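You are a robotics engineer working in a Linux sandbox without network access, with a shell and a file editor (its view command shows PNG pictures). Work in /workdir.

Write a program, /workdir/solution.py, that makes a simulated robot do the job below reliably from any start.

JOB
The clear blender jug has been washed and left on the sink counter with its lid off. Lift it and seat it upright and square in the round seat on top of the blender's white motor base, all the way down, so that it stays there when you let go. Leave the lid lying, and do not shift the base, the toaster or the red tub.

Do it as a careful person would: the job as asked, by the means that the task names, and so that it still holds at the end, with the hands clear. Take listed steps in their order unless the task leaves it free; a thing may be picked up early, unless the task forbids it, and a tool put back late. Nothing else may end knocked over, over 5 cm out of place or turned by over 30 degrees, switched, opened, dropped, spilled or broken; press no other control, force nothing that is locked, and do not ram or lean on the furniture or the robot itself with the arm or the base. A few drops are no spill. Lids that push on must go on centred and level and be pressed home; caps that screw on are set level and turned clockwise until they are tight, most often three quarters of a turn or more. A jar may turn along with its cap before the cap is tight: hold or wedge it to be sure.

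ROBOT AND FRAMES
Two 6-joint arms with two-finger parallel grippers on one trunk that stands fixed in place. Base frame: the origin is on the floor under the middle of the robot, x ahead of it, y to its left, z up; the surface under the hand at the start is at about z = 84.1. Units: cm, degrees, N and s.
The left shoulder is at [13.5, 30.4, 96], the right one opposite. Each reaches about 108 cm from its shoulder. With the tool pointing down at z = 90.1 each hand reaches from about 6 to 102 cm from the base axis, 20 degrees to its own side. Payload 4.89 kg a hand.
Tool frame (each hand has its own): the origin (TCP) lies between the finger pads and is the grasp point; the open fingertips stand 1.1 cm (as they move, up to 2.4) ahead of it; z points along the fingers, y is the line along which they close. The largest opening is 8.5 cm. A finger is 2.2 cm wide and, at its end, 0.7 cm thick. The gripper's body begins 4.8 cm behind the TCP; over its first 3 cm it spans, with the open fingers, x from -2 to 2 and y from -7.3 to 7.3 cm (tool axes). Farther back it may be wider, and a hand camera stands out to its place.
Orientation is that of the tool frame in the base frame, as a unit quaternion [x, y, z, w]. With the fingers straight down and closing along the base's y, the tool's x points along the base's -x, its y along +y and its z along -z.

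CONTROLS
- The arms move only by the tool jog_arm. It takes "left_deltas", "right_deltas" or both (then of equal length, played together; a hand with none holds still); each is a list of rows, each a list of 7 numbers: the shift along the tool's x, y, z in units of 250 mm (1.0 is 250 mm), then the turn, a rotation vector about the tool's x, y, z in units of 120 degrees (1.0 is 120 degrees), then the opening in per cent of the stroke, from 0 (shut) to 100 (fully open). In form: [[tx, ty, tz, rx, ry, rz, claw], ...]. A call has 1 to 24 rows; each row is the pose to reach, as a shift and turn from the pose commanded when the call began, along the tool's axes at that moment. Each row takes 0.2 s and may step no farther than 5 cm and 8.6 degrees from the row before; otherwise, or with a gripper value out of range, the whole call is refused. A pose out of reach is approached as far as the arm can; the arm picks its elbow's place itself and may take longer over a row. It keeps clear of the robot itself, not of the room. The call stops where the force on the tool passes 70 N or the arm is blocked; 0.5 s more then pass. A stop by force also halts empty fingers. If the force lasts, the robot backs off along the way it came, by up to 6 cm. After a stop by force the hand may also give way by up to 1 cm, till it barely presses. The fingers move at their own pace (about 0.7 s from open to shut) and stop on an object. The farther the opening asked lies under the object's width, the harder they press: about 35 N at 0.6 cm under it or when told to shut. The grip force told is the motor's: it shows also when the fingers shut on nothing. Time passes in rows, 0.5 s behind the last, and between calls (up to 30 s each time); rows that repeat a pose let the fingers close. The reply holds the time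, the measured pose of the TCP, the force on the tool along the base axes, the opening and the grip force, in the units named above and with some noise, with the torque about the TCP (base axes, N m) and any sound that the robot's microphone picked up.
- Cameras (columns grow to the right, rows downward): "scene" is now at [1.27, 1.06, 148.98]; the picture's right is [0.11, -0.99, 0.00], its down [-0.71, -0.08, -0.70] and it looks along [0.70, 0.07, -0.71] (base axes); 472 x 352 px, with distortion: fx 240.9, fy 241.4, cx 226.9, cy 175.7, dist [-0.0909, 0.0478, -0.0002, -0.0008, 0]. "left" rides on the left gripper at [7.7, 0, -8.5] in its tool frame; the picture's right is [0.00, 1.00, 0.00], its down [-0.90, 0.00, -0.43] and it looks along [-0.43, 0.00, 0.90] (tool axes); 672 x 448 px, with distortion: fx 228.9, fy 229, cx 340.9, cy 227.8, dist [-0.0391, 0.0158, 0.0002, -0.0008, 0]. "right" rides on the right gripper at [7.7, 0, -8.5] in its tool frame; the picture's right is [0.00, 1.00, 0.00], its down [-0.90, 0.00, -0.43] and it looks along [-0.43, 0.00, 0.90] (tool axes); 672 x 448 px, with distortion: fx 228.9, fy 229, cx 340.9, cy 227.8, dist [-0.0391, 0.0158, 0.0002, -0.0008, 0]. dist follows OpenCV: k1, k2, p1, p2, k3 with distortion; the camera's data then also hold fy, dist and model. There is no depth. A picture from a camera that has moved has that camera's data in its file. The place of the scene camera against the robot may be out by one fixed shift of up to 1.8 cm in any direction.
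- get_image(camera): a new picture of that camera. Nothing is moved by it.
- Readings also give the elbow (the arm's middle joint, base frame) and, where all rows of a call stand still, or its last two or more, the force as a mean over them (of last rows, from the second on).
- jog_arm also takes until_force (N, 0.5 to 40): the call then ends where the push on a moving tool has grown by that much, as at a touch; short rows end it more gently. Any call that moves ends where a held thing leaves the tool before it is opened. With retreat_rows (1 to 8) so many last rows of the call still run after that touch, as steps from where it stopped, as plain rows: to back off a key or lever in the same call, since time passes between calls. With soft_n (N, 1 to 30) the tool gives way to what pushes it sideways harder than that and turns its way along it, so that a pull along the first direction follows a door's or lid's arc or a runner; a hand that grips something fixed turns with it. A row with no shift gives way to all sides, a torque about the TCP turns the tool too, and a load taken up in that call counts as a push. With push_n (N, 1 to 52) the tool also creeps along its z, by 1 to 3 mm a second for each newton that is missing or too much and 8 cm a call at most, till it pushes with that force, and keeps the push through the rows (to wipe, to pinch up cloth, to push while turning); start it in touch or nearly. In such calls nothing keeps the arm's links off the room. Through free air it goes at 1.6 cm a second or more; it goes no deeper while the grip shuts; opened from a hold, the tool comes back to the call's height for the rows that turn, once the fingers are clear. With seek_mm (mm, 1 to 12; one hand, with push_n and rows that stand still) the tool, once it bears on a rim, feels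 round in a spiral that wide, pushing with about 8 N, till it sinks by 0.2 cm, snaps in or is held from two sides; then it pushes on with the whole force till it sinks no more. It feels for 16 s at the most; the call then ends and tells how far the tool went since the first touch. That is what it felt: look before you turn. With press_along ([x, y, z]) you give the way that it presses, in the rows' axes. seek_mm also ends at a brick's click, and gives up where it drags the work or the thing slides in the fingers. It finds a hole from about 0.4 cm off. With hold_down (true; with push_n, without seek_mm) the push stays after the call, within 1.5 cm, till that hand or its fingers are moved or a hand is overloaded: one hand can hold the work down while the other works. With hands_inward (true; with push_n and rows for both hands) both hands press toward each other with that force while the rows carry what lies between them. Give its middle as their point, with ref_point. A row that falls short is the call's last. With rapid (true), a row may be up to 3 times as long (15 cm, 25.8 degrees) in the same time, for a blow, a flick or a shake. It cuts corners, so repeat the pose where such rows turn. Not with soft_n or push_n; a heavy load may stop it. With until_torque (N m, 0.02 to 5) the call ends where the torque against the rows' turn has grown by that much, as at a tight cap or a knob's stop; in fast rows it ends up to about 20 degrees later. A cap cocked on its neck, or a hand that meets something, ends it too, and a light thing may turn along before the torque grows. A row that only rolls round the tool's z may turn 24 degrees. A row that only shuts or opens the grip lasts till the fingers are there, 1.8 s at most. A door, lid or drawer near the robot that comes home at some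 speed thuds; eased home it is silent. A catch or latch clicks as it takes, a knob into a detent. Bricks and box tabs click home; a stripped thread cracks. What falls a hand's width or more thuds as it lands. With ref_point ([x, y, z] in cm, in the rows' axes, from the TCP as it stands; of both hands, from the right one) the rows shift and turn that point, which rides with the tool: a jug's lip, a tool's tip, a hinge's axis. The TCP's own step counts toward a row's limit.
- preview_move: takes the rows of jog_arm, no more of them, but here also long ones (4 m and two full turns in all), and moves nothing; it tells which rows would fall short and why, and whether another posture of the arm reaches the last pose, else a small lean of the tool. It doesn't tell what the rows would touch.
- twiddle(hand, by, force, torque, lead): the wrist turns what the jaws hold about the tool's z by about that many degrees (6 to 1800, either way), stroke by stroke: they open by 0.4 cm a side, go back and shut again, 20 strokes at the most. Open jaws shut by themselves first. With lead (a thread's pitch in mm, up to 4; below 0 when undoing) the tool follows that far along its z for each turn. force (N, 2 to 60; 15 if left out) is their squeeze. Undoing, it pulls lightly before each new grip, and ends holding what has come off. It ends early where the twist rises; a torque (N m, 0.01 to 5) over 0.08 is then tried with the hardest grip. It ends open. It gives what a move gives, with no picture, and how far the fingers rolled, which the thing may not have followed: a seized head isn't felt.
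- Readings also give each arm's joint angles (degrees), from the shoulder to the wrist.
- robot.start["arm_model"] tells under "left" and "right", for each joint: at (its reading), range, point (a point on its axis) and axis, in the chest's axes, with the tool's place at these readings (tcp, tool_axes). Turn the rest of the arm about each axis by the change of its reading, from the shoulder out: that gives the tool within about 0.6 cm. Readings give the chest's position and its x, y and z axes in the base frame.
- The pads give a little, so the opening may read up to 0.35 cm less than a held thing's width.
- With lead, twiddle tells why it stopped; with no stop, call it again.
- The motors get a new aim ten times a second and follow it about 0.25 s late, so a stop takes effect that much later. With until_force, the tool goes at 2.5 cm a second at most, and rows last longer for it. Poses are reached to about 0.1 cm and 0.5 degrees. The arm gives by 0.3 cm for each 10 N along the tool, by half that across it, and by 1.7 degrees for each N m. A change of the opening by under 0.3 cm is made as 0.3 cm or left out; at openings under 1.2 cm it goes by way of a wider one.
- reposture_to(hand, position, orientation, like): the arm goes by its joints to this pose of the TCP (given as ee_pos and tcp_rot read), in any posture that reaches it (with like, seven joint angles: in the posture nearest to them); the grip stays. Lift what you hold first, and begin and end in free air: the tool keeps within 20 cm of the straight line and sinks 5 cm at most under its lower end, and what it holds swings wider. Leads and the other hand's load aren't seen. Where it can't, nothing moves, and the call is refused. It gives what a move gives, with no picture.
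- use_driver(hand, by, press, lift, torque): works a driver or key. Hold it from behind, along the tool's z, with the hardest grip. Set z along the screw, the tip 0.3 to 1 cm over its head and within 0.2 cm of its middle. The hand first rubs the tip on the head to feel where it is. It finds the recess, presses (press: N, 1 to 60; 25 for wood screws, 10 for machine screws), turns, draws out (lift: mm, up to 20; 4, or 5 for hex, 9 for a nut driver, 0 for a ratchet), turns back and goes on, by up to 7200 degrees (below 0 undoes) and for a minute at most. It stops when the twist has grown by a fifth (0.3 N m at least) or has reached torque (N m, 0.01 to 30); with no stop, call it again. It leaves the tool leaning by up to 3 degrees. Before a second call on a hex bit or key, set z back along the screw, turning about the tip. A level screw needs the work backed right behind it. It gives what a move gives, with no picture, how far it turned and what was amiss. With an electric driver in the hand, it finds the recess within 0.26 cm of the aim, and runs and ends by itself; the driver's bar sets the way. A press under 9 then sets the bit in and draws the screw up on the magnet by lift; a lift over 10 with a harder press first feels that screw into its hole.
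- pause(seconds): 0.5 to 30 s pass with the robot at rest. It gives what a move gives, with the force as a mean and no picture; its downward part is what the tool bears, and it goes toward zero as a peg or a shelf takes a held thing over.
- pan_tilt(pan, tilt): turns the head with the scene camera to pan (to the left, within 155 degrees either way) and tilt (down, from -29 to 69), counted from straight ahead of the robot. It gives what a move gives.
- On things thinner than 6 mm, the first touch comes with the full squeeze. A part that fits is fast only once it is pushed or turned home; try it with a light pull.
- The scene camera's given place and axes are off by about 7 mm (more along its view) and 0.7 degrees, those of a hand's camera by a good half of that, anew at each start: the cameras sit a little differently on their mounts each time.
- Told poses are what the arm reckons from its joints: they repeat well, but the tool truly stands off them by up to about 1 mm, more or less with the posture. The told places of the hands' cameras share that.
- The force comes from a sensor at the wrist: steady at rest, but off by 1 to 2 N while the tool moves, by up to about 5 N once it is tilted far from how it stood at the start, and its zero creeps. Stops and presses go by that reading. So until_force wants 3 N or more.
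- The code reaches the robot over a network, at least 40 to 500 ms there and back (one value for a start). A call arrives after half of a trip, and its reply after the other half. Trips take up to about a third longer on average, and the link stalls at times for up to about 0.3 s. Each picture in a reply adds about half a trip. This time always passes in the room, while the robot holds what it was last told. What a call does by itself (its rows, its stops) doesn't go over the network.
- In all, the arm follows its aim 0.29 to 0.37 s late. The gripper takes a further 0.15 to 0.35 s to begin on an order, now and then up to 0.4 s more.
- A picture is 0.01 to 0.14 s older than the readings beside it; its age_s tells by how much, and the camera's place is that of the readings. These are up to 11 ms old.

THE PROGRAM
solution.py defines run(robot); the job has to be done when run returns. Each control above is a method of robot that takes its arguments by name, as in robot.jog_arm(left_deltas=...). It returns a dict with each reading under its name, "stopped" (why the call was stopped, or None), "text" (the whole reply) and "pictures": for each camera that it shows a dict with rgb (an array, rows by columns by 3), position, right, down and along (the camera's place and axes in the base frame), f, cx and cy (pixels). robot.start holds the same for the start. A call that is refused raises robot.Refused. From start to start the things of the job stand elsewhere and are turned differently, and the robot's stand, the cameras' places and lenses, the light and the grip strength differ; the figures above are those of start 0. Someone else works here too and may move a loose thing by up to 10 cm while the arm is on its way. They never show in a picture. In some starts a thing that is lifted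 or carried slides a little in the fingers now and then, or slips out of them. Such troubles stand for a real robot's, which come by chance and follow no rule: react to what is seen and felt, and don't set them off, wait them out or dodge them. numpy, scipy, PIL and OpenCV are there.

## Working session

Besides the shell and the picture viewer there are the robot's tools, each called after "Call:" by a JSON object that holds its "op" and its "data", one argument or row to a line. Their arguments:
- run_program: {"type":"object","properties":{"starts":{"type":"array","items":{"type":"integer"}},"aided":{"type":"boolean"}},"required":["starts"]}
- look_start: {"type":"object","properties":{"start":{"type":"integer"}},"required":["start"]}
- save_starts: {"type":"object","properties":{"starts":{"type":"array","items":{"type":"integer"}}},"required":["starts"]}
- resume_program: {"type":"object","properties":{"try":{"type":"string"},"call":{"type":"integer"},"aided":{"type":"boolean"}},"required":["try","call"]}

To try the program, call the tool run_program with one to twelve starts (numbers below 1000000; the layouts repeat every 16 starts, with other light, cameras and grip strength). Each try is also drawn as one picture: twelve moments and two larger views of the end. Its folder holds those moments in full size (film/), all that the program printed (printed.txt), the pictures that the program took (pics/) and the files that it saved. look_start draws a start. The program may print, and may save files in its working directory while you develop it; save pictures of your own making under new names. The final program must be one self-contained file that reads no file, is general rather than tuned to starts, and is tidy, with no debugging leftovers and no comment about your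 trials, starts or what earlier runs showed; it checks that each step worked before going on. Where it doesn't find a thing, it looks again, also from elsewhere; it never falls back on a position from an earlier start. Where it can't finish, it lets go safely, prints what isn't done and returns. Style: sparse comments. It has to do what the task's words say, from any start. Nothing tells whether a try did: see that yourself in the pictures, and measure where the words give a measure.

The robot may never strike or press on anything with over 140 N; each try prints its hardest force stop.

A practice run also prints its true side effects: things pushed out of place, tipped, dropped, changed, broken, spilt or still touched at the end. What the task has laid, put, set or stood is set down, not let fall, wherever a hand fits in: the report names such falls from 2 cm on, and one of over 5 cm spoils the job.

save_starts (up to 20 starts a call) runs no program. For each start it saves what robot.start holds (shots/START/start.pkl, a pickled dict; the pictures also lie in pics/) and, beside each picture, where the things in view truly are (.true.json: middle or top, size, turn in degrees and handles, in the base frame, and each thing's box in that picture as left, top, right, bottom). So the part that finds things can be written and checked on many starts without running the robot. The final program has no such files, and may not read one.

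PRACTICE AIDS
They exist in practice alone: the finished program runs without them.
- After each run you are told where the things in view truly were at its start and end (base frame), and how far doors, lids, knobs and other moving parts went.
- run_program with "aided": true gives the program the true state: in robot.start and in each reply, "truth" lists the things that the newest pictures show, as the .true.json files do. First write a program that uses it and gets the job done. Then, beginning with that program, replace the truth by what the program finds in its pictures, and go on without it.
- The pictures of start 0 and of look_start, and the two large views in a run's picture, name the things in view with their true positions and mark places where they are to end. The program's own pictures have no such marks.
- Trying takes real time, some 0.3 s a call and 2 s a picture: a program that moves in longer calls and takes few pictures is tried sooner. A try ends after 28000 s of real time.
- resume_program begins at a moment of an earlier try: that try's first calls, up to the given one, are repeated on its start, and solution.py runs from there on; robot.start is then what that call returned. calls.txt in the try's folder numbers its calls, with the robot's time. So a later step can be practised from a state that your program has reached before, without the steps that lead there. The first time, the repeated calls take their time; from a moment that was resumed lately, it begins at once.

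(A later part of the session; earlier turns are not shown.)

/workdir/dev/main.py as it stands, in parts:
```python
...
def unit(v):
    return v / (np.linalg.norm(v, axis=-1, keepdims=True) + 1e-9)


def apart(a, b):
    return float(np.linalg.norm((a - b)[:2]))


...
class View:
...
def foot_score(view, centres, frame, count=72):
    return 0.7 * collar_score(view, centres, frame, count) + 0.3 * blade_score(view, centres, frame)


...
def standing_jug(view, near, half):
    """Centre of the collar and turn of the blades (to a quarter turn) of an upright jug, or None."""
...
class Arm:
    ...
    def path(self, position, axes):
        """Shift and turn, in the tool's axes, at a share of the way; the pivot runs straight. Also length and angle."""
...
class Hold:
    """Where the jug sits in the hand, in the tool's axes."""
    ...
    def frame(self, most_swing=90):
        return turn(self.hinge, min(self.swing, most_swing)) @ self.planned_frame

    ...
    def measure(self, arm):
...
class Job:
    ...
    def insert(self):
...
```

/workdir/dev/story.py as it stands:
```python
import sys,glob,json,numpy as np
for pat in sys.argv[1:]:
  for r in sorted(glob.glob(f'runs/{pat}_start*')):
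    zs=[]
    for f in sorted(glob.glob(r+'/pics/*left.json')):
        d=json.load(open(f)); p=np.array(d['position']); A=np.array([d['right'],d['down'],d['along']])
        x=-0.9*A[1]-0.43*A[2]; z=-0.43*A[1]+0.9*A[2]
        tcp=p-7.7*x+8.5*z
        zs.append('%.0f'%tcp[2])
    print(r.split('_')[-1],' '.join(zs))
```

Call:
{"op": "run_program", "data": {
  "starts": [2000,2001,2002,2003,2004,2005,2006,2007,2008,2009,2010,2011]
}}

```text
start 2000: the program ran to its end; ended at 122 s after 66 calls; force stops 0; side effects: none; picture: runs/018_start2000/film.png
truly, at the start (base frame, cm): blender jug middle [36.4, 8.2, 94.9], turned -95.0 degrees; blender seat top [70.9, 46.5, 97.6], turned -25.0 degrees; toaster lever middle [55.0, 25.7, 96.0], slid to -0.0 (shut 0.0, open 6.8); red tub lid middle [67.4, 7.0, 100.8], turned 0.0 degrees; blender plug middle [45.4, 52.3, 86.7], turned -9.0 degrees; blender cord middle [45.0, 44.7, 84.7]; toaster middle [57.6, 27.1, 92.6], turned -62.0 degrees; toaster cancel button middle [48.5, 25.6, 87.5], slid to -0.0 (shut 0.0, open 0.2); toaster browning dial middle [51.0, 20.2, 87.5], turned to 100.0 degrees (shut 0.0, open 250.0); red tub middle [67.4, 7.0, 92.4], turned 0.0 degrees; blender dial middle [67.1, 38.4, 89.6], turned to 0.0 degrees (shut 0.0, open 120.0); blender middle [70.9, 46.4, 91.6], turned -25.0 degrees
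truly, at the end (base frame, cm): blender jug middle [69.3, 45.2, 108.4], turned -141.0 degrees; blender seat top [70.9, 46.5, 97.6], turned -25.0 degrees; toaster lever middle [55.0, 25.7, 96.0], slid to -0.0 (shut 0.0, open 6.8); tissue pack middle [41.5, -36.0, 87.9], turned -8.0 degrees; blender plug middle [45.4, 52.3, 86.7], turned -9.0 degrees; blender cord middle [45.0, 44.7, 84.7]; toaster middle [57.6, 27.1, 92.6], turned -62.0 degrees; toaster cancel button middle [48.5, 25.6, 87.5], slid to -0.0 (shut 0.0, open 0.2)
truly, parts that move: toaster lever slides from 0 (shut) to 68 (open) mm: -0 at the start, -0 to -0 on the way, -0 at the end; toaster cancel button slides from 0 (shut) to 2 (open) mm: -0 at the start, -0 to -0 on the way, -0 at the end; toaster browning dial turns from 0 (shut) to 250 (open) degrees: 100 at the start, 100 to 100 on the way, 100 at the end; blender dial turns from 0 (shut) to 120 (open) degrees: 0 at the start, 0 to 0 on the way, 0 at the end
The jug is seated on the base.

start 2001: the program ran to its end; ended at 101 s after 56 calls; force stops 0; side effects: none; picture: runs/018_start2001/film.png
truly, at the start (base frame, cm): blender jug middle [47.0, 28.7, 94.9], turned -109.0 degrees; blender seat top [90.9, 61.5, 97.6], turned -25.0 degrees; toaster lever middle [75.0, 40.7, 96.0], slid to -0.0 (shut 0.0, open 6.8); blender plug middle [65.4, 67.3, 86.7], turned -9.0 degrees; blender cord middle [65.0, 59.7, 84.7]; toaster cancel button middle [68.5, 40.6, 87.5], slid to -0.0 (shut 0.0, open 0.2); toaster middle [77.6, 42.1, 92.6], turned -62.0 degrees; toaster browning dial middle [71.0, 35.2, 87.5], turned to 100.0 degrees (shut 0.0, open 250.0)
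truly, at the end (base frame, cm): blender jug middle [89.0, 60.3, 108.4], turned -142.0 degrees; blender seat top [90.9, 61.5, 97.6], turned -25.0 degrees; toaster lever middle [75.0, 40.7, 96.0], slid to -0.0 (shut 0.0, open 6.8); blender plug middle [65.4, 67.3, 86.7], turned -9.0 degrees; blender cord middle [65.0, 59.7, 84.7]; toaster middle [77.6, 42.1, 92.6], turned -62.0 degrees; toaster cancel button middle [68.5, 40.6, 87.5], slid to -0.0 (shut 0.0, open 0.2)
truly, parts that move: toaster lever slides from 0 (shut) to 68 (open) mm: -0 at the start, -0 to -0 on the way, -0 at the end; toaster cancel button slides from 0 (shut) to 2 (open) mm: -0 at the start, -0 to -0 on the way, -0 at the end; toaster browning dial turns from 0 (shut) to 250 (open) degrees: 100 at the start, 100 to 100 on the way, 100 at the end; blender dial turns from 0 (shut) to 120 (open) degrees: 0 at the start, 0 to 0 on the way, 0 at the end
The jug is seated on the base.

start 2002: the program ran to its end; ended at 99 s after 56 calls; force stops 0; side effects: none; picture: runs/018_start2002/film.png
truly, at the start (base frame, cm): blender jug middle [52.9, 31.8, 94.9], turned 88.0 degrees; blender seat top [90.9, 56.5, 97.6], turned -25.0 degrees; blender plug middle [65.4, 62.3, 86.7], turned -9.0 degrees; blender cord middle [65.0, 54.7, 84.7]; toaster lever middle [75.0, 35.7, 96.0], slid to -0.0 (shut 0.0, open 6.8)
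truly, at the end (base frame, cm): blender jug middle [91.4, 58.7, 108.4], turned 76.0 degrees; blender seat top [90.9, 56.5, 97.6], turned -25.0 degrees; toaster lever middle [75.0, 35.7, 96.0], slid to -0.0 (shut 0.0, open 6.8); blender plug middle [65.4, 62.3, 86.7], turned -9.0 degrees; blender cord middle [65.0, 54.7, 84.7]; toaster middle [77.6, 37.1, 92.6], turned -62.0 degrees; toaster cancel button middle [68.5, 35.6, 87.5], slid to -0.0 (shut 0.0, open 0.2)
truly, parts that move: toaster lever slides from 0 (shut) to 68 (open) mm: -0 at the start, -0 to -0 on the way, -0 at the end; blender dial turns from 0 (shut) to 120 (open) degrees: 0 at the start, 0 to 0 on the way, 0 at the end; toaster browning dial turns from 0 (shut) to 250 (open) degrees: 100 at the start, 100 to 100 on the way, 100 at the end; toaster cancel button slides from 0 (shut) to 2 (open) mm: -0 at the start, -0 to -0 on the way, -0 at the end
The jug is seated on the base.

start 2003: the program ran to its end; ended at 120 s after 70 calls; force stops 0; side effects: none; picture: runs/018_start2003/film.png
truly, at the start (base frame, cm): blender jug middle [52.3, 20.5, 94.9], turned 48.0 degrees; blender seat top [90.9, 56.5, 97.6], turned -25.0 degrees; blender plug middle [65.4, 62.3, 86.7], turned -9.0 degrees; blender cord middle [65.0, 54.7, 84.7]; toaster lever middle [75.0, 35.7, 96.0], slid to -0.0 (shut 0.0, open 6.8); toaster cancel button middle [68.5, 35.6, 87.5], slid to -0.0 (shut 0.0, open 0.2); toaster middle [77.6, 37.1, 92.6], turned -62.0 degrees
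truly, at the end (base frame, cm): blender jug middle [91.2, 58.6, 108.4], turned 75.0 degrees; blender seat top [90.9, 56.5, 97.6], turned -25.0 degrees; toaster lever middle [75.0, 35.7, 96.0], slid to -0.0 (shut 0.0, open 6.8); blender plug middle [65.4, 62.3, 86.7], turned -9.0 degrees; blender cord middle [65.0, 54.7, 84.7]; toaster middle [77.6, 37.1, 92.6], turned -62.0 degrees; toaster cancel button middle [68.5, 35.6, 87.5], slid to -0.0 (shut 0.0, open 0.2)
truly, parts that move: toaster lever slides from 0 (shut) to 68 (open) mm: -0 at the start, -0 to -0 on the way, -0 at the end; toaster cancel button slides from 0 (shut) to 2 (open) mm: -0 at the start, -0 to -0 on the way, -0 at the end; blender dial turns from 0 (shut) to 120 (open) degrees: 0 at the start, 0 to 0 on the way, 0 at the end; toaster browning dial turns from 0 (shut) to 250 (open) degrees: 100 at the start, 100 to 100 on the way, 100 at the end
The jug is seated on the base.

start 2004: the program ran to its end; ended at 127 s after 78 calls; force stops 0; side effects: none; picture: runs/018_start2004/film.png
truly, at the start (base frame, cm): blender jug middle [33.8, 11.2, 94.9], turned 108.0 degrees; blender seat top [70.9, 46.5, 97.6], turned -25.0 degrees; toaster lever middle [55.0, 25.7, 96.0], slid to -0.0 (shut 0.0, open 6.8); blender plug middle [45.4, 52.3, 86.7], turned -9.0 degrees; blender cord middle [45.0, 44.7, 84.7]; toaster middle [57.6, 27.1, 92.6], turned -62.0 degrees; red tub lid middle [67.4, 7.0, 100.8], turned 0.0 degrees; toaster cancel button middle [48.5, 25.6, 87.5], slid to -0.0 (shut 0.0, open 0.2); toaster browning dial middle [51.0, 20.2, 87.5], turned to 100.0 degrees (shut 0.0, open 250.0); blender dial middle [67.1, 38.4, 89.6], turned to 0.0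 degrees (shut 0.0, open 120.0)
truly, at the end (base frame, cm): blender jug middle [71.2, 48.8, 108.4], turned 74.0 degrees; blender seat top [70.9, 46.5, 97.6], turned -25.0 degrees; toaster lever middle [55.0, 25.7, 96.0], slid to -0.0 (shut 0.0, open 6.8); tissue pack middle [41.5, -36.0, 87.9], turned -8.0 degrees; blender plug middle [45.4, 52.3, 86.7], turned -9.0 degrees; blender cord middle [45.0, 44.7, 84.7]; toaster middle [57.6, 27.1, 92.6], turned -62.0 degrees; toaster cancel button middle [48.5, 25.6, 87.5], slid to -0.0 (shut 0.0, open 0.2)
truly, parts that move: toaster lever slides from 0 (shut) to 68 (open) mm: -0 at the start, -0 to -0 on the way, -0 at the end; toaster cancel button slides from 0 (shut) to 2 (open) mm: -0 at the start, -0 to -0 on the way, -0 at the end; toaster browning dial turns from 0 (shut) to 250 (open) degrees: 100 at the start, 100 to 100 on the way, 100 at the end; blender dial turns from 0 (shut) to 120 (open) degrees: 0 at the start, 0 to 0 on the way, 0 at the end
The jug is seated on the base.

start 2005: the program ran to its end; ended at 103 s after 56 calls; force stops 0; side effects: none; picture: runs/018_start2005/film.png
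truly, at the start (base frame, cm): blender jug middle [52.9, 29.9, 94.9], turned 90.0 degrees; blender seat top [90.9, 56.5, 97.6], turned -25.0 degrees; toaster lever middle [75.0, 35.7, 96.0], slid to -0.0 (shut 0.0, open 6.8)
truly, at the end (base frame, cm): blender jug middle [91.4, 58.7, 108.4], turned 75.0 degrees; blender seat top [90.9, 56.5, 97.6], turned -25.0 degrees; toaster lever middle [75.0, 35.7, 96.0], slid to -0.0 (shut 0.0, open 6.8); blender plug middle [65.4, 62.3, 86.7], turned -9.0 degrees; blender cord middle [65.0, 54.7, 84.7]; toaster middle [77.6, 37.1, 92.6], turned -62.0 degrees; toaster cancel button middle [68.5, 35.6, 87.5], slid to -0.0 (shut 0.0, open 0.2)
truly, parts that move: toaster lever slides from 0 (shut) to 68 (open) mm: -0 at the start, -0 to -0 on the way, -0 at the end; blender dial turns from 0 (shut) to 120 (open) degrees: 0 at the start, 0 to 0 on the way, 0 at the end; toaster browning dial turns from 0 (shut) to 250 (open) degrees: 100 at the start, 100 to 100 on the way, 100 at the end; toaster cancel button slides from 0 (shut) to 2 (open) mm: -0 at the start, -0 to -0 on the way, -0 at the end
The jug is seated on the base.

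start 2006: the program ran to its end; ended at 90 s after 58 calls; force stops 0; side effects: none; picture: runs/018_start2006/film.png
truly, at the start (base frame, cm): blender jug middle [50.7, 19.0, 94.9], turned -69.0 degrees; blender seat top [90.9, 56.5, 97.6], turned -25.0 degrees; blender plug middle [65.4, 62.3, 86.7], turned -9.0 degrees; blender cord middle [65.0, 54.7, 84.7]; toaster lever middle [75.0, 35.7, 96.0], slid to -0.0 (shut 0.0, open 6.8); toaster cancel button middle [68.5, 35.6, 87.5], slid to -0.0 (shut 0.0, open 0.2); toaster middle [77.6, 37.1, 92.6], turned -62.0 degrees
truly, at the end (base frame, cm): blender jug middle [90.2, 54.5, 108.4], turned -104.0 degrees; blender seat top [90.9, 56.5, 97.6], turned -25.0 degrees; toaster lever middle [75.0, 35.7, 96.0], slid to -0.0 (shut 0.0, open 6.8); blender plug middle [65.4, 62.3, 86.7], turned -9.0 degrees; blender cord middle [65.0, 54.7, 84.7]; toaster middle [77.6, 37.1, 92.6], turned -62.0 degrees; toaster cancel button middle [68.5, 35.6, 87.5], slid to -0.0 (shut 0.0, open 0.2)
truly, parts that move: toaster lever slides from 0 (shut) to 68 (open) mm: -0 at the start, -0 to -0 on the way, -0 at the end; toaster cancel button slides from 0 (shut) to 2 (open) mm: -0 at the start, -0 to -0 on the way, -0 at the end; toaster browning dial turns from 0 (shut) to 250 (open) degrees: 100 at the start, 100 to 100 on the way, 100 at the end; blender dial turns from 0 (shut) to 120 (open) degrees: 0 at the start, 0 to 0 on the way, 0 at the end
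The jug is seated on the base.

start 2007: the program ran to its end; ended at 94 s after 56 calls; force stops 0; side effects: none; picture: runs/018_start2007/film.png
truly, at the start (base frame, cm): blender jug middle [48.2, 26.9, 94.9], turned -16.0 degrees; blender seat top [85.9, 56.5, 97.6], turned -25.0 degrees
truly, at the end (base frame, cm): blender jug middle [85.1, 54.5, 108.4], turned -105.0 degrees; blender seat top [85.9, 56.5, 97.6], turned -25.0 degrees; toaster lever middle [70.0, 35.7, 96.0], slid to -0.0 (shut 0.0, open 6.8); blender plug middle [60.4, 62.3, 86.7], turned -9.0 degrees; blender cord middle [60.0, 54.7, 84.7]; toaster middle [72.6, 37.1, 92.6], turned -62.0 degrees; toaster cancel button middle [63.5, 35.6, 87.5], slid to -0.0 (shut 0.0, open 0.2); tissue pack middle [56.5, -26.0, 87.9], turned -8.0 degrees
truly, parts that move: toaster lever slides from 0 (shut) to 68 (open) mm: -0 at the start, -0 to -0 on the way, -0 at the end; toaster browning dial turns from 0 (shut) to 250 (open) degrees: 100 at the start, 100 to 100 on the way, 100 at the end; blender dial turns from 0 (shut) to 120 (open) degrees: 0 at the start, 0 to 0 on the way, 0 at the end; toaster cancel button slides from 0 (shut) to 2 (open) mm: -0 at the start, -0 to -0 on the way, -0 at the end
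The jug is seated on the base.

start 2008: the program ran to its end; ended at 137 s after 80 calls; force stops 0; side effects: none; picture: runs/018_start2008/film.png
truly, at the start (base frame, cm): blender jug middle [47.9, 32.4, 94.9], turned -152.0 degrees; blender seat top [85.9, 61.5, 97.6], turned -25.0 degrees
truly, at the end (base frame, cm): blender jug middle [85.1, 63.6, 108.4], turned 111.0 degrees; blender seat top [85.9, 61.5, 97.6], turned -25.0 degrees; toaster lever middle [70.0, 40.7, 96.0], slid to -0.0 (shut 0.0, open 6.8); blender plug middle [60.4, 67.3, 86.7], turned -9.0 degrees; blender cord middle [60.0, 59.7, 84.7]; toaster middle [72.6, 42.1, 92.6], turned -62.0 degrees; toaster cancel button middle [63.5, 40.6, 87.5], slid to -0.0 (shut 0.0, open 0.2); tissue pack middle [56.5, -21.0, 87.9], turned -8.0 degrees
truly, parts that move: toaster lever slides from 0 (shut) to 68 (open) mm: -0 at the start, -0 to -0 on the way, -0 at the end; toaster browning dial turns from 0 (shut) to 250 (open) degrees: 100 at the start, 100 to 100 on the way, 100 at the end; blender dial turns from 0 (shut) to 120 (open) degrees: 0 at the start, 0 to 0 on the way, 0 at the end; toaster cancel button slides from 0 (shut) to 2 (open) mm: -0 at the start, -0 to -0 on the way, -0 at the end
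The jug is seated on the base.

start 2009: the program ran to its end; ended at 93 s after 56 calls; force stops 0; side effects: none; picture: runs/018_start2009/film.png
truly, at the start (base frame, cm): blender jug middle [50.8, 27.3, 94.9], turned -157.0 degrees; blender seat top [90.9, 56.5, 97.6], turned -25.0 degrees; red tub lid middle [87.4, 17.0, 100.8], turned 0.0 degrees
truly, at the end (base frame, cm): blender jug middle [90.0, 58.6, 108.4], turned 111.0 degrees; blender seat top [90.9, 56.5, 97.6], turned -25.0 degrees; toaster lever middle [75.0, 35.7, 96.0], slid to -0.0 (shut 0.0, open 6.8); blender plug middle [65.4, 62.3, 86.7], turned -9.0 degrees; blender cord middle [65.0, 54.7, 84.7]; toaster middle [77.6, 37.1, 92.6], turned -62.0 degrees; toaster cancel button middle [68.5, 35.6, 87.5], slid to -0.0 (shut 0.0, open 0.2)
truly, parts that move: toaster lever slides from 0 (shut) to 68 (open) mm: -0 at the start, -0 to -0 on the way, -0 at the end; blender dial turns from 0 (shut) to 120 (open) degrees: 0 at the start, 0 to 0 on the way, 0 at the end; toaster browning dial turns from 0 (shut) to 250 (open) degrees: 100 at the start, 100 to 100 on the way, 100 at the end; toaster cancel button slides from 0 (shut) to 2 (open) mm: -0 at the start, -0 to -0 on the way, -0 at the end
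The jug is seated on the base.

start 2010: the program ran to its end; ended at 94 s after 58 calls; force stops 0; side effects: none; picture: runs/018_start2010/film.png
truly, at the start (base frame, cm): blender jug middle [29.3, 10.7, 94.9], turned 27.0 degrees; blender seat top [70.9, 46.5, 97.6], turned -25.0 degrees; red tub lid middle [67.4, 7.0, 100.8], turned 0.0 degrees; toaster lever middle [55.0, 25.7, 96.0], slid to -0.0 (shut 0.0, open 6.8); blender plug middle [45.4, 52.3, 86.7], turned -9.0 degrees; blender cord middle [45.0, 44.7, 84.7]; toaster middle [57.6, 27.1, 92.6], turned -62.0 degrees; toaster cancel button middle [48.5, 25.6, 87.5], slid to -0.0 (shut 0.0, open 0.2)
truly, at the end (base frame, cm): blender jug middle [71.6, 44.6, 108.4], turned -69.0 degrees; blender seat top [70.9, 46.5, 97.6], turned -25.0 degrees; toaster lever middle [55.0, 25.7, 96.0], slid to -0.0 (shut 0.0, open 6.8); tissue pack middle [41.5, -36.0, 87.9], turned -8.0 degrees; blender plug middle [45.4, 52.3, 86.7], turned -9.0 degrees; blender cord middle [45.0, 44.7, 84.7]; toaster middle [57.6, 27.1, 92.6], turned -62.0 degrees; toaster cancel button middle [48.5, 25.6, 87.5], slid to -0.0 (shut 0.0, open 0.2); toaster browning dial middle [51.0, 20.2, 87.5], turned to 100.0 degrees (shut 0.0, open 250.0)
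truly, parts that move: toaster lever slides from 0 (shut) to 68 (open) mm: -0 at the start, -0 to -0 on the way, -0 at the end; toaster cancel button slides from 0 (shut) to 2 (open) mm: -0 at the start, -0 to -0 on the way, -0 at the end; toaster browning dial turns from 0 (shut) to 250 (open) degrees: 100 at the start, 100 to 100 on the way, 100 at the end; blender dial turns from 0 (shut) to 120 (open) degrees: 0 at the start, 0 to 0 on the way, 0 at the end
The jug is seated on the base.

start 2011: the program ran to its end; ended at 140 s after 80 calls; force stops 0; side effects: none; picture: runs/018_start2011/film.png
truly, at the start (base frame, cm): blender jug middle [58.2, 23.8, 94.9], turned -89.0 degrees; blender seat top [90.9, 56.5, 97.6], turned -25.0 degrees
truly, at the end (base frame, cm): blender jug middle [89.3, 55.2, 108.4], turned -141.0 degrees; blender seat top [90.9, 56.5, 97.6], turned -25.0 degrees; toaster lever middle [75.0, 35.7, 96.0], slid to -0.0 (shut 0.0, open 6.8); blender plug middle [65.4, 62.3, 86.7], turned -9.0 degrees; blender cord middle [65.0, 54.7, 84.7]; toaster middle [77.6, 37.1, 92.6], turned -62.0 degrees; toaster cancel button middle [68.5, 35.6, 87.5], slid to -0.0 (shut 0.0, open 0.2)
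truly, parts that move: toaster lever slides from 0 (shut) to 68 (open) mm: -0 at the start, -0 to -0 on the way, -0 at the end; blender dial turns from 0 (shut) to 120 (open) degrees: 0 at the start, 0 to 0 on the way, 0 at the end; toaster browning dial turns from 0 (shut) to 250 (open) degrees: 100 at the start, 100 to 100 on the way, 100 at the end; toaster cancel button slides from 0 (shut) to 2 (open) mm: -0 at the start, -0 to -0 on the way, -0 at the end
The jug is seated on the base.
```

Call:
{"op": "run_program", "data": {
  "starts": [2012,2013,2014,2015]
}}

```text
start 2012: the program ran to its end; ended at 111 s after 60 calls; force stops 0; side effects: none; picture: runs/019_start2012/film.png
truly, at the start (base frame, cm): blender jug middle [31.4, 13.6, 94.9], turned 37.0 degrees; blender seat top [70.9, 46.5, 97.6], turned -25.0 degrees; red tub lid middle [67.4, 7.0, 100.8], turned 0.0 degrees; toaster lever middle [55.0, 25.7, 96.0], slid to -0.0 (shut 0.0, open 6.8); toaster browning dial middle [51.0, 20.2, 87.5], turned to 100.0 degrees (shut 0.0, open 250.0); blender plug middle [45.4, 52.3, 86.7], turned -9.0 degrees; red tub middle [67.4, 7.0, 92.4], turned 0.0 degrees; toaster middle [57.6, 27.1, 92.6], turned -62.0 degrees; blender cord middle [45.0, 44.7, 84.7]; toaster cancel button middle [48.5, 25.6, 87.5], slid to -0.0 (shut 0.0, open 0.2)
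truly, at the end (base frame, cm): blender jug middle [71.6, 44.5, 108.4], turned -69.0 degrees; blender seat top [70.9, 46.5, 97.6], turned -25.0 degrees; toaster lever middle [55.0, 25.7, 96.0], slid to -0.0 (shut 0.0, open 6.8); tissue pack middle [41.5, -36.0, 87.9], turned -8.0 degrees; blender plug middle [45.4, 52.3, 86.7], turned -9.0 degrees; blender cord middle [45.0, 44.7, 84.7]; toaster middle [57.6, 27.1, 92.6], turned -62.0 degrees; toaster cancel button middle [48.5, 25.6, 87.5], slid to -0.0 (shut 0.0, open 0.2)
truly, parts that move: toaster lever slides from 0 (shut) to 68 (open) mm: -0 at the start, -0 to -0 on the way, -0 at the end; toaster browning dial turns from 0 (shut) to 250 (open) degrees: 100 at the start, 100 to 100 on the way, 100 at the end; toaster cancel button slides from 0 (shut) to 2 (open) mm: -0 at the start, -0 to -0 on the way, -0 at the end; blender dial turns from 0 (shut) to 120 (open) degrees: 0 at the start, 0 to 0 on the way, 0 at the end
The jug is seated on the base.

start 2013: the program ran to its end; ended at 137 s after 76 calls; force stops 0; side effects: none; picture: runs/019_start2013/film.png
truly, at the start (base frame, cm): blender jug middle [47.2, 27.4, 94.9], turned 114.0 degrees; blender seat top [90.9, 56.5, 97.6], turned -25.0 degrees
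truly, at the end (base frame, cm): blender jug middle [91.3, 58.7, 108.4], turned 74.0 degrees; blender seat top [90.9, 56.5, 97.6], turned -25.0 degrees; toaster lever middle [75.0, 35.7, 96.0], slid to -0.0 (shut 0.0, open 6.8); blender plug middle [65.4, 62.3, 86.7], turned -9.0 degrees; blender cord middle [65.0, 54.7, 84.7]; toaster middle [77.6, 37.1, 92.6], turned -62.0 degrees; toaster cancel button middle [68.5, 35.6, 87.5], slid to -0.0 (shut 0.0, open 0.2)
truly, parts that move: toaster lever slides from 0 (shut) to 68 (open) mm: -0 at the start, -0 to -0 on the way, -0 at the end; toaster browning dial turns from 0 (shut) to 250 (open) degrees: 100 at the start, 100 to 100 on the way, 100 at the end; blender dial turns from 0 (shut) to 120 (open) degrees: 0 at the start, 0 to 0 on the way, 0 at the end; toaster cancel button slides from 0 (shut) to 2 (open) mm: -0 at the start, -0 to -0 on the way, -0 at the end
The jug is seated on the base.

start 2014: the program ran to its end; ended at 162 s after 80 calls; force stops 0; side effects: none; picture: runs/019_start2014/film.png
truly, at the start (base frame, cm): blender jug middle [52.2, 24.6, 94.9], turned 40.0 degrees; blender seat top [90.9, 56.5, 97.6], turned -25.0 degrees
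truly, at the end (base frame, cm): blender jug middle [91.6, 54.6, 108.4], turned -69.0 degrees; blender seat top [90.9, 56.5, 97.6], turned -25.0 degrees; toaster lever middle [75.0, 35.7, 96.0], slid to -0.0 (shut 0.0, open 6.8); blender plug middle [65.4, 62.3, 86.7], turned -9.0 degrees; blender cord middle [65.0, 54.7, 84.7]; toaster middle [77.6, 37.1, 92.6], turned -62.0 degrees; toaster cancel button middle [68.5, 35.6, 87.5], slid to -0.0 (shut 0.0, open 0.2); toaster browning dial middle [71.0, 30.2, 87.5], turned to 100.0 degrees (shut 0.0, open 250.0)
truly, parts that move: toaster lever slides from 0 (shut) to 68 (open) mm: -0 at the start, -0 to -0 on the way, -0 at the end; toaster browning dial turns from 0 (shut) to 250 (open) degrees: 100 at the start, 100 to 100 on the way, 100 at the end; blender dial turns from 0 (shut) to 120 (open) degrees: 0 at the start, 0 to 0 on the way, 0 at the end; toaster cancel button slides from 0 (shut) to 2 (open) mm: -0 at the start, -0 to -0 on the way, -0 at the end
The jug is seated on the base.

start 2015: the program ran to its end; ended at 86 s after 58 calls; force stops 0; side effects: none; picture: runs/019_start2015/film.png
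truly, at the start (base frame, cm): blender jug middle [33.3, 11.7, 94.9], turned 124.0 degrees; blender seat top [70.9, 46.5, 97.6], turned -25.0 degrees; blender plug middle [45.4, 52.3, 86.7], turned -9.0 degrees; toaster lever middle [55.0, 25.7, 96.0], slid to -0.0 (shut 0.0, open 6.8); blender cord middle [45.0, 44.7, 84.7]; red tub lid middle [67.4, 7.0, 100.8], turned 0.0 degrees; toaster cancel button middle [48.5, 25.6, 87.5], slid to -0.0 (shut 0.0, open 0.2); toaster middle [57.6, 27.1, 92.6], turned -62.0 degrees; toaster browning dial middle [51.0, 20.2, 87.5], turned to 100.0 degrees (shut 0.0, open 250.0)
truly, at the end (base frame, cm): blender jug middle [71.5, 48.7, 108.4], turned 74.0 degrees; blender seat top [70.9, 46.5, 97.6], turned -25.0 degrees; toaster lever middle [55.0, 25.7, 96.0], slid to -0.0 (shut 0.0, open 6.8); tissue pack middle [41.5, -36.0, 87.9], turned -8.0 degrees; blender plug middle [45.4, 52.3, 86.7], turned -9.0 degrees; blender cord middle [45.0, 44.7, 84.7]; toaster middle [57.6, 27.1, 92.6], turned -62.0 degrees; toaster cancel button middle [48.5, 25.6, 87.5], slid to -0.0 (shut 0.0, open 0.2)
truly, parts that move: toaster lever slides from 0 (shut) to 68 (open) mm: -0 at the start, -0 to -0 on the way, -0 at the end; toaster cancel button slides from 0 (shut) to 2 (open) mm: -0 at the start, -0 to -0 on the way, -0 at the end; toaster browning dial turns from 0 (shut) to 250 (open) degrees: 100 at the start, 100 to 100 on the way, 100 at the end; blender dial turns from 0 (shut) to 120 (open) degrees: 0 at the start, 0 to 0 on the way, 0 at the end
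The jug is seated on the base.
```

```bash
cd /workdir && python dev/story.py 018 019; cat > dev/replay.py <<'EOF'
import sys,glob,json,cv2,numpy as np
sys.dont_write_bytecode=True; sys.path.insert(0,'/workdir'); import solution as S
class A: pass
for r in sorted(glob.glob('runs/01[89]_start*')):
    out=[]; hold=None; prev=None; last=None
    for f in sorted(glob.glob(r+'/pics/*left.json'))[5:]:
        d=json.load(open(f)); d['rgb']=cv2.imread(f[:-4]+'png')[...,::-1]; d.setdefault('f',d.get('fx'))
        M=np.array([d['right'],d['down'],d['along']]); x=S.unit(-0.9*M[1]-0.43*M[2]); z=S.unit(-0.43*M[1]+0.9*M[2])
        a=A(); a.axes=np.stack([x,M[0],z],1); a.position=np.array(d['position'])-7.7*x+8.5*z; v=S.View(d); a.look=lambda v=v:v
        h=a.position[2]
        if hold is None:
            if h<103.5: hold=S.Hold(0.); out.append('PINCH'); n=0; continue
            j=S.standing_jug(v,np.append(a.position[:2],86.6),18)
            if j is not None:
                if last is not None and S.apart(j[0],last)>2: out.append('moved%.0f'%S.apart(j[0],last))
                last=j[0]
        else:
            if prev is not None and prev<107 and 114<h<117: hold=None; last=None; out.append('SETDOWN'); prev=None; continue
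            best=None
            if n==0:
                for fl in S.FLATS:
                    hh=S.Hold(fl); c0=hh.centre; ok=hh.measure(a); sc=S.foot_score(v,(a.position+a.axes@hh.centre)[None],a.axes@hh.frame())[0]
                    if best is None or sc>best[0]: best=(sc,hh)
                hold=best[1]
            else: hold.measure(a)
            n+=1; out.append('%.1f'%hold.slide); prev=h
    print(r.split('_')[-1],' '.join(out[:-2]))
EOF
python dev/replay.py; python - <<'EOF'
import cv2,glob,numpy as np
ims=[]
for r in sorted(glob.glob('/workdir/runs/01[89]_start*')):
    f=sorted(glob.glob(r+'/pics/*left.png'))[-1]
    im=cv2.imread(f); im=cv2.resize(im[30:290,330:672],(300,228)); cv2.putText(im,r.split('_')[-1],(5,18),0,0.6,(0,0,255),2); ims.append(im)
cv2.imwrite('/workdir/dev/m.png',np.vstack([np.hstack(ims[i:i+4]) for i in range(0,16,4)]))
EOF
```

```text
start2000 120 125 122 118 125 115 115 115 110 115 115 115 110 102 105 105 106 105 105 105 122 121 119 117 123 125
start2001 120 125 122 118 125 115 115 115 110 102 105 106 106 106 106 106 123 121 119 116 123 125
start2002 126 125 122 118 125 115 115 115 110 102 105 105 105 105 105 105 122 121 119 116 123 125
start2003 119 125 122 118 125 115 115 115 110 115 115 115 110 102 105 105 105 106 105 106 105 106 122 121 118 116 123 125
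start2004 123 125 122 118 125 115 115 115 110 115 115 125 115 116 115 110 102 105 105 105 105 105 105 106 105 122 121 119 116 123 125
start2005 126 125 122 118 125 115 115 115 110 102 105 105 105 105 105 105 122 121 118 116 123 125
start2006 120 125 122 118 125 115 115 115 110 102 105 105 105 105 105 105 105 122 121 118 116 123 125
start2007 125 125 122 118 125 115 115 115 110 102 105 105 105 105 105 105 122 121 118 116 123 125
start2008 124 125 123 118 125 115 115 115 110 102 105 105 115 115 115 110 102 105 105 106 106 106 106 107 124 122 119 117 123 125
start2009 126 125 122 118 125 115 115 115 110 102 105 105 105 105 105 105 122 121 118 116 123 125
start2010 127 125 122 118 125 115 115 115 110 102 105 106 106 105 105 106 105 123 122 119 117 123 125
start2011 128 125 122 118 125 115 115 115 110 102 105 105 105 105 115 115 115 110 102 105 105 105 105 105 122 121 119 116 123 125
start2012 125 125 122 118 125 115 115 115 110 102 105 105 106 106 106 106 106 123 122 119 117 123 125
start2013 127 125 122 118 125 115 115 115 110 115 115 125 115 115 115 110 102 105 105 106 105 106 105 106 123 121 118 116 123 125
start2014 125 125 122 118 125 115 115 115 110 102 105 105 105 115 115 115 110 102 105 105 105 105 105 105 124 122 120 118 123 125
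start2015 122 125 122 118 125 115 115 115 110 102 105 105 105 105 105 105 105 122 121 118 116 123 125
start2000 moved11 PINCH -0.2 0.4 0.2 0.2 0.2 0.2 0.2 0.8 0.7 0.7
start2001 PINCH -1.5 -1.6 -1.5 -1.5 -1.5 -0.3 -1.4 -1.4 -1.5 -1.6
start2002 PINCH -0.2 -0.2 -0.1 -0.1 -0.1 -0.2 -0.2 0.5 0.4 0.5
start2003 moved6 PINCH 0.7 0.7 0.7 0.8 0.8 0.8 0.8 0.7 0.8 0.8 0.8 0.8
start2004 moved10 PINCH -0.7 -0.7 -0.7 -0.7 -0.7 -0.6 -0.7 -0.7 -0.7 -0.5 -0.5 -0.5
start2005 PINCH -0.1 -0.1 -0.1 -0.1 -0.0 -0.2 -0.2 0.0 -0.2 0.0
start2006 PINCH -0.9 -0.9 -0.9 -0.8 -0.8 -0.8 -0.8 -0.4 -0.5 -0.5 -0.5
start2007 PINCH -0.3 -0.4 -0.4 -0.4 -0.4 -0.5 -0.4 -0.4 -0.4 -0.5
start2008 PINCH 2.5 2.2 SETDOWN PINCH 0.0 0.2 1.0 1.0 1.0 1.3 1.3 1.4 1.4 1.3 1.3
start2009 PINCH 0.1 -0.0 -0.1 -0.1 -0.0 0.0 0.0 0.1 0.1 0.2
start2010 PINCH 0.0 0.1 0.2 0.1 0.1 0.0 1.0 0.9 1.3 1.3 1.4
start2011 PINCH -0.4 -0.6 2.2 1.9 SETDOWN PINCH -0.4 -0.5 -0.5 -0.5 -0.6 -0.5 0.0 -0.2 -0.2
start2012 PINCH 0.1 0.9 0.9 0.7 0.8 0.6 0.7 0.8 0.9 0.8 0.9
start2013 moved9 PINCH 0.3 0.5 0.3 0.4 0.4 0.4 0.4 0.5 0.7 0.6 0.6
start2014 PINCH 0.2 2.9 2.8 SETDOWN PINCH 0.2 -0.0 -0.1 0.0 -0.0 1.1 1.9 2.0 1.9 1.9
start2015 PINCH -0.1 0.0 -0.0 -0.0 -0.1 -0.2 -0.1 -0.2 0.1 -0.1 -0.0
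```

View /workdir/dev/m.png

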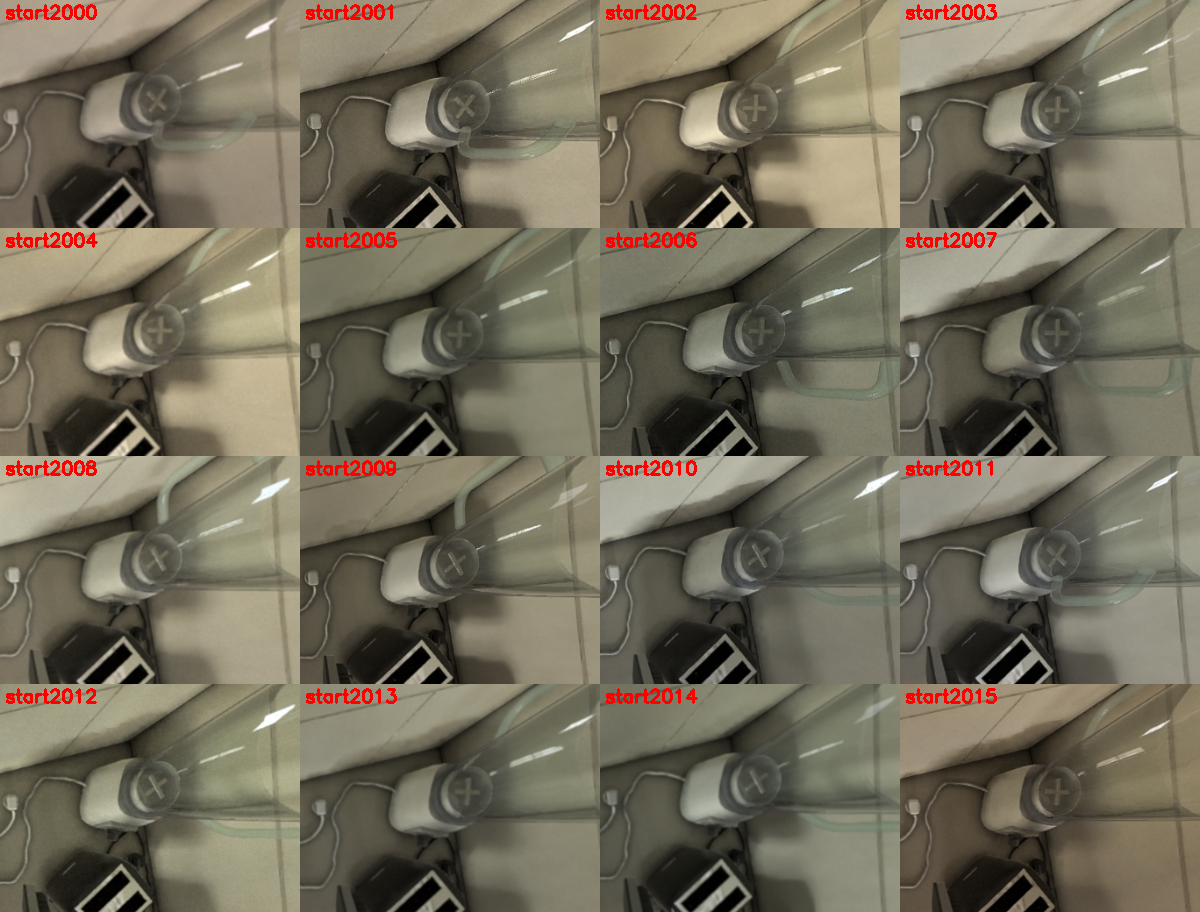

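```bash
cd /workdir && md5sum solution.py runs/018_start2000/solution.py runs/019_start2015/solution.py; grep -nE "open\(|truth|pickle|DEV|INJECT|sleep" solution.py; grep -nE "^\s*#|^import|^from" solution.py; rm -rf __pycache__
```

```text
32b32858d62ef15c30c48fdb306da1bf  solution.py
32b32858d62ef15c30c48fdb306da1bf  runs/018_start2000/solution.py
32b32858d62ef15c30c48fdb306da1bf  runs/019_start2015/solution.py
2:from contextlib import suppress
4:import cv2
5:import numpy as np
6:from scipy.spatial.transform import Rotation
12:# The blades and the collar's top edge lie at the same height above the foot.
17:# Flats of the wall, in degrees from the handle, that leave the handle clear of the back wall once seated.
21:# The low way to the base, counted from the seat: past the toaster's front, then over the flat cord.
62:# ---------------------------------------------------------------- seeing
244:# ---------------------------------------------------------------- moving
349:# ---------------------------------------------------------------- the job
```

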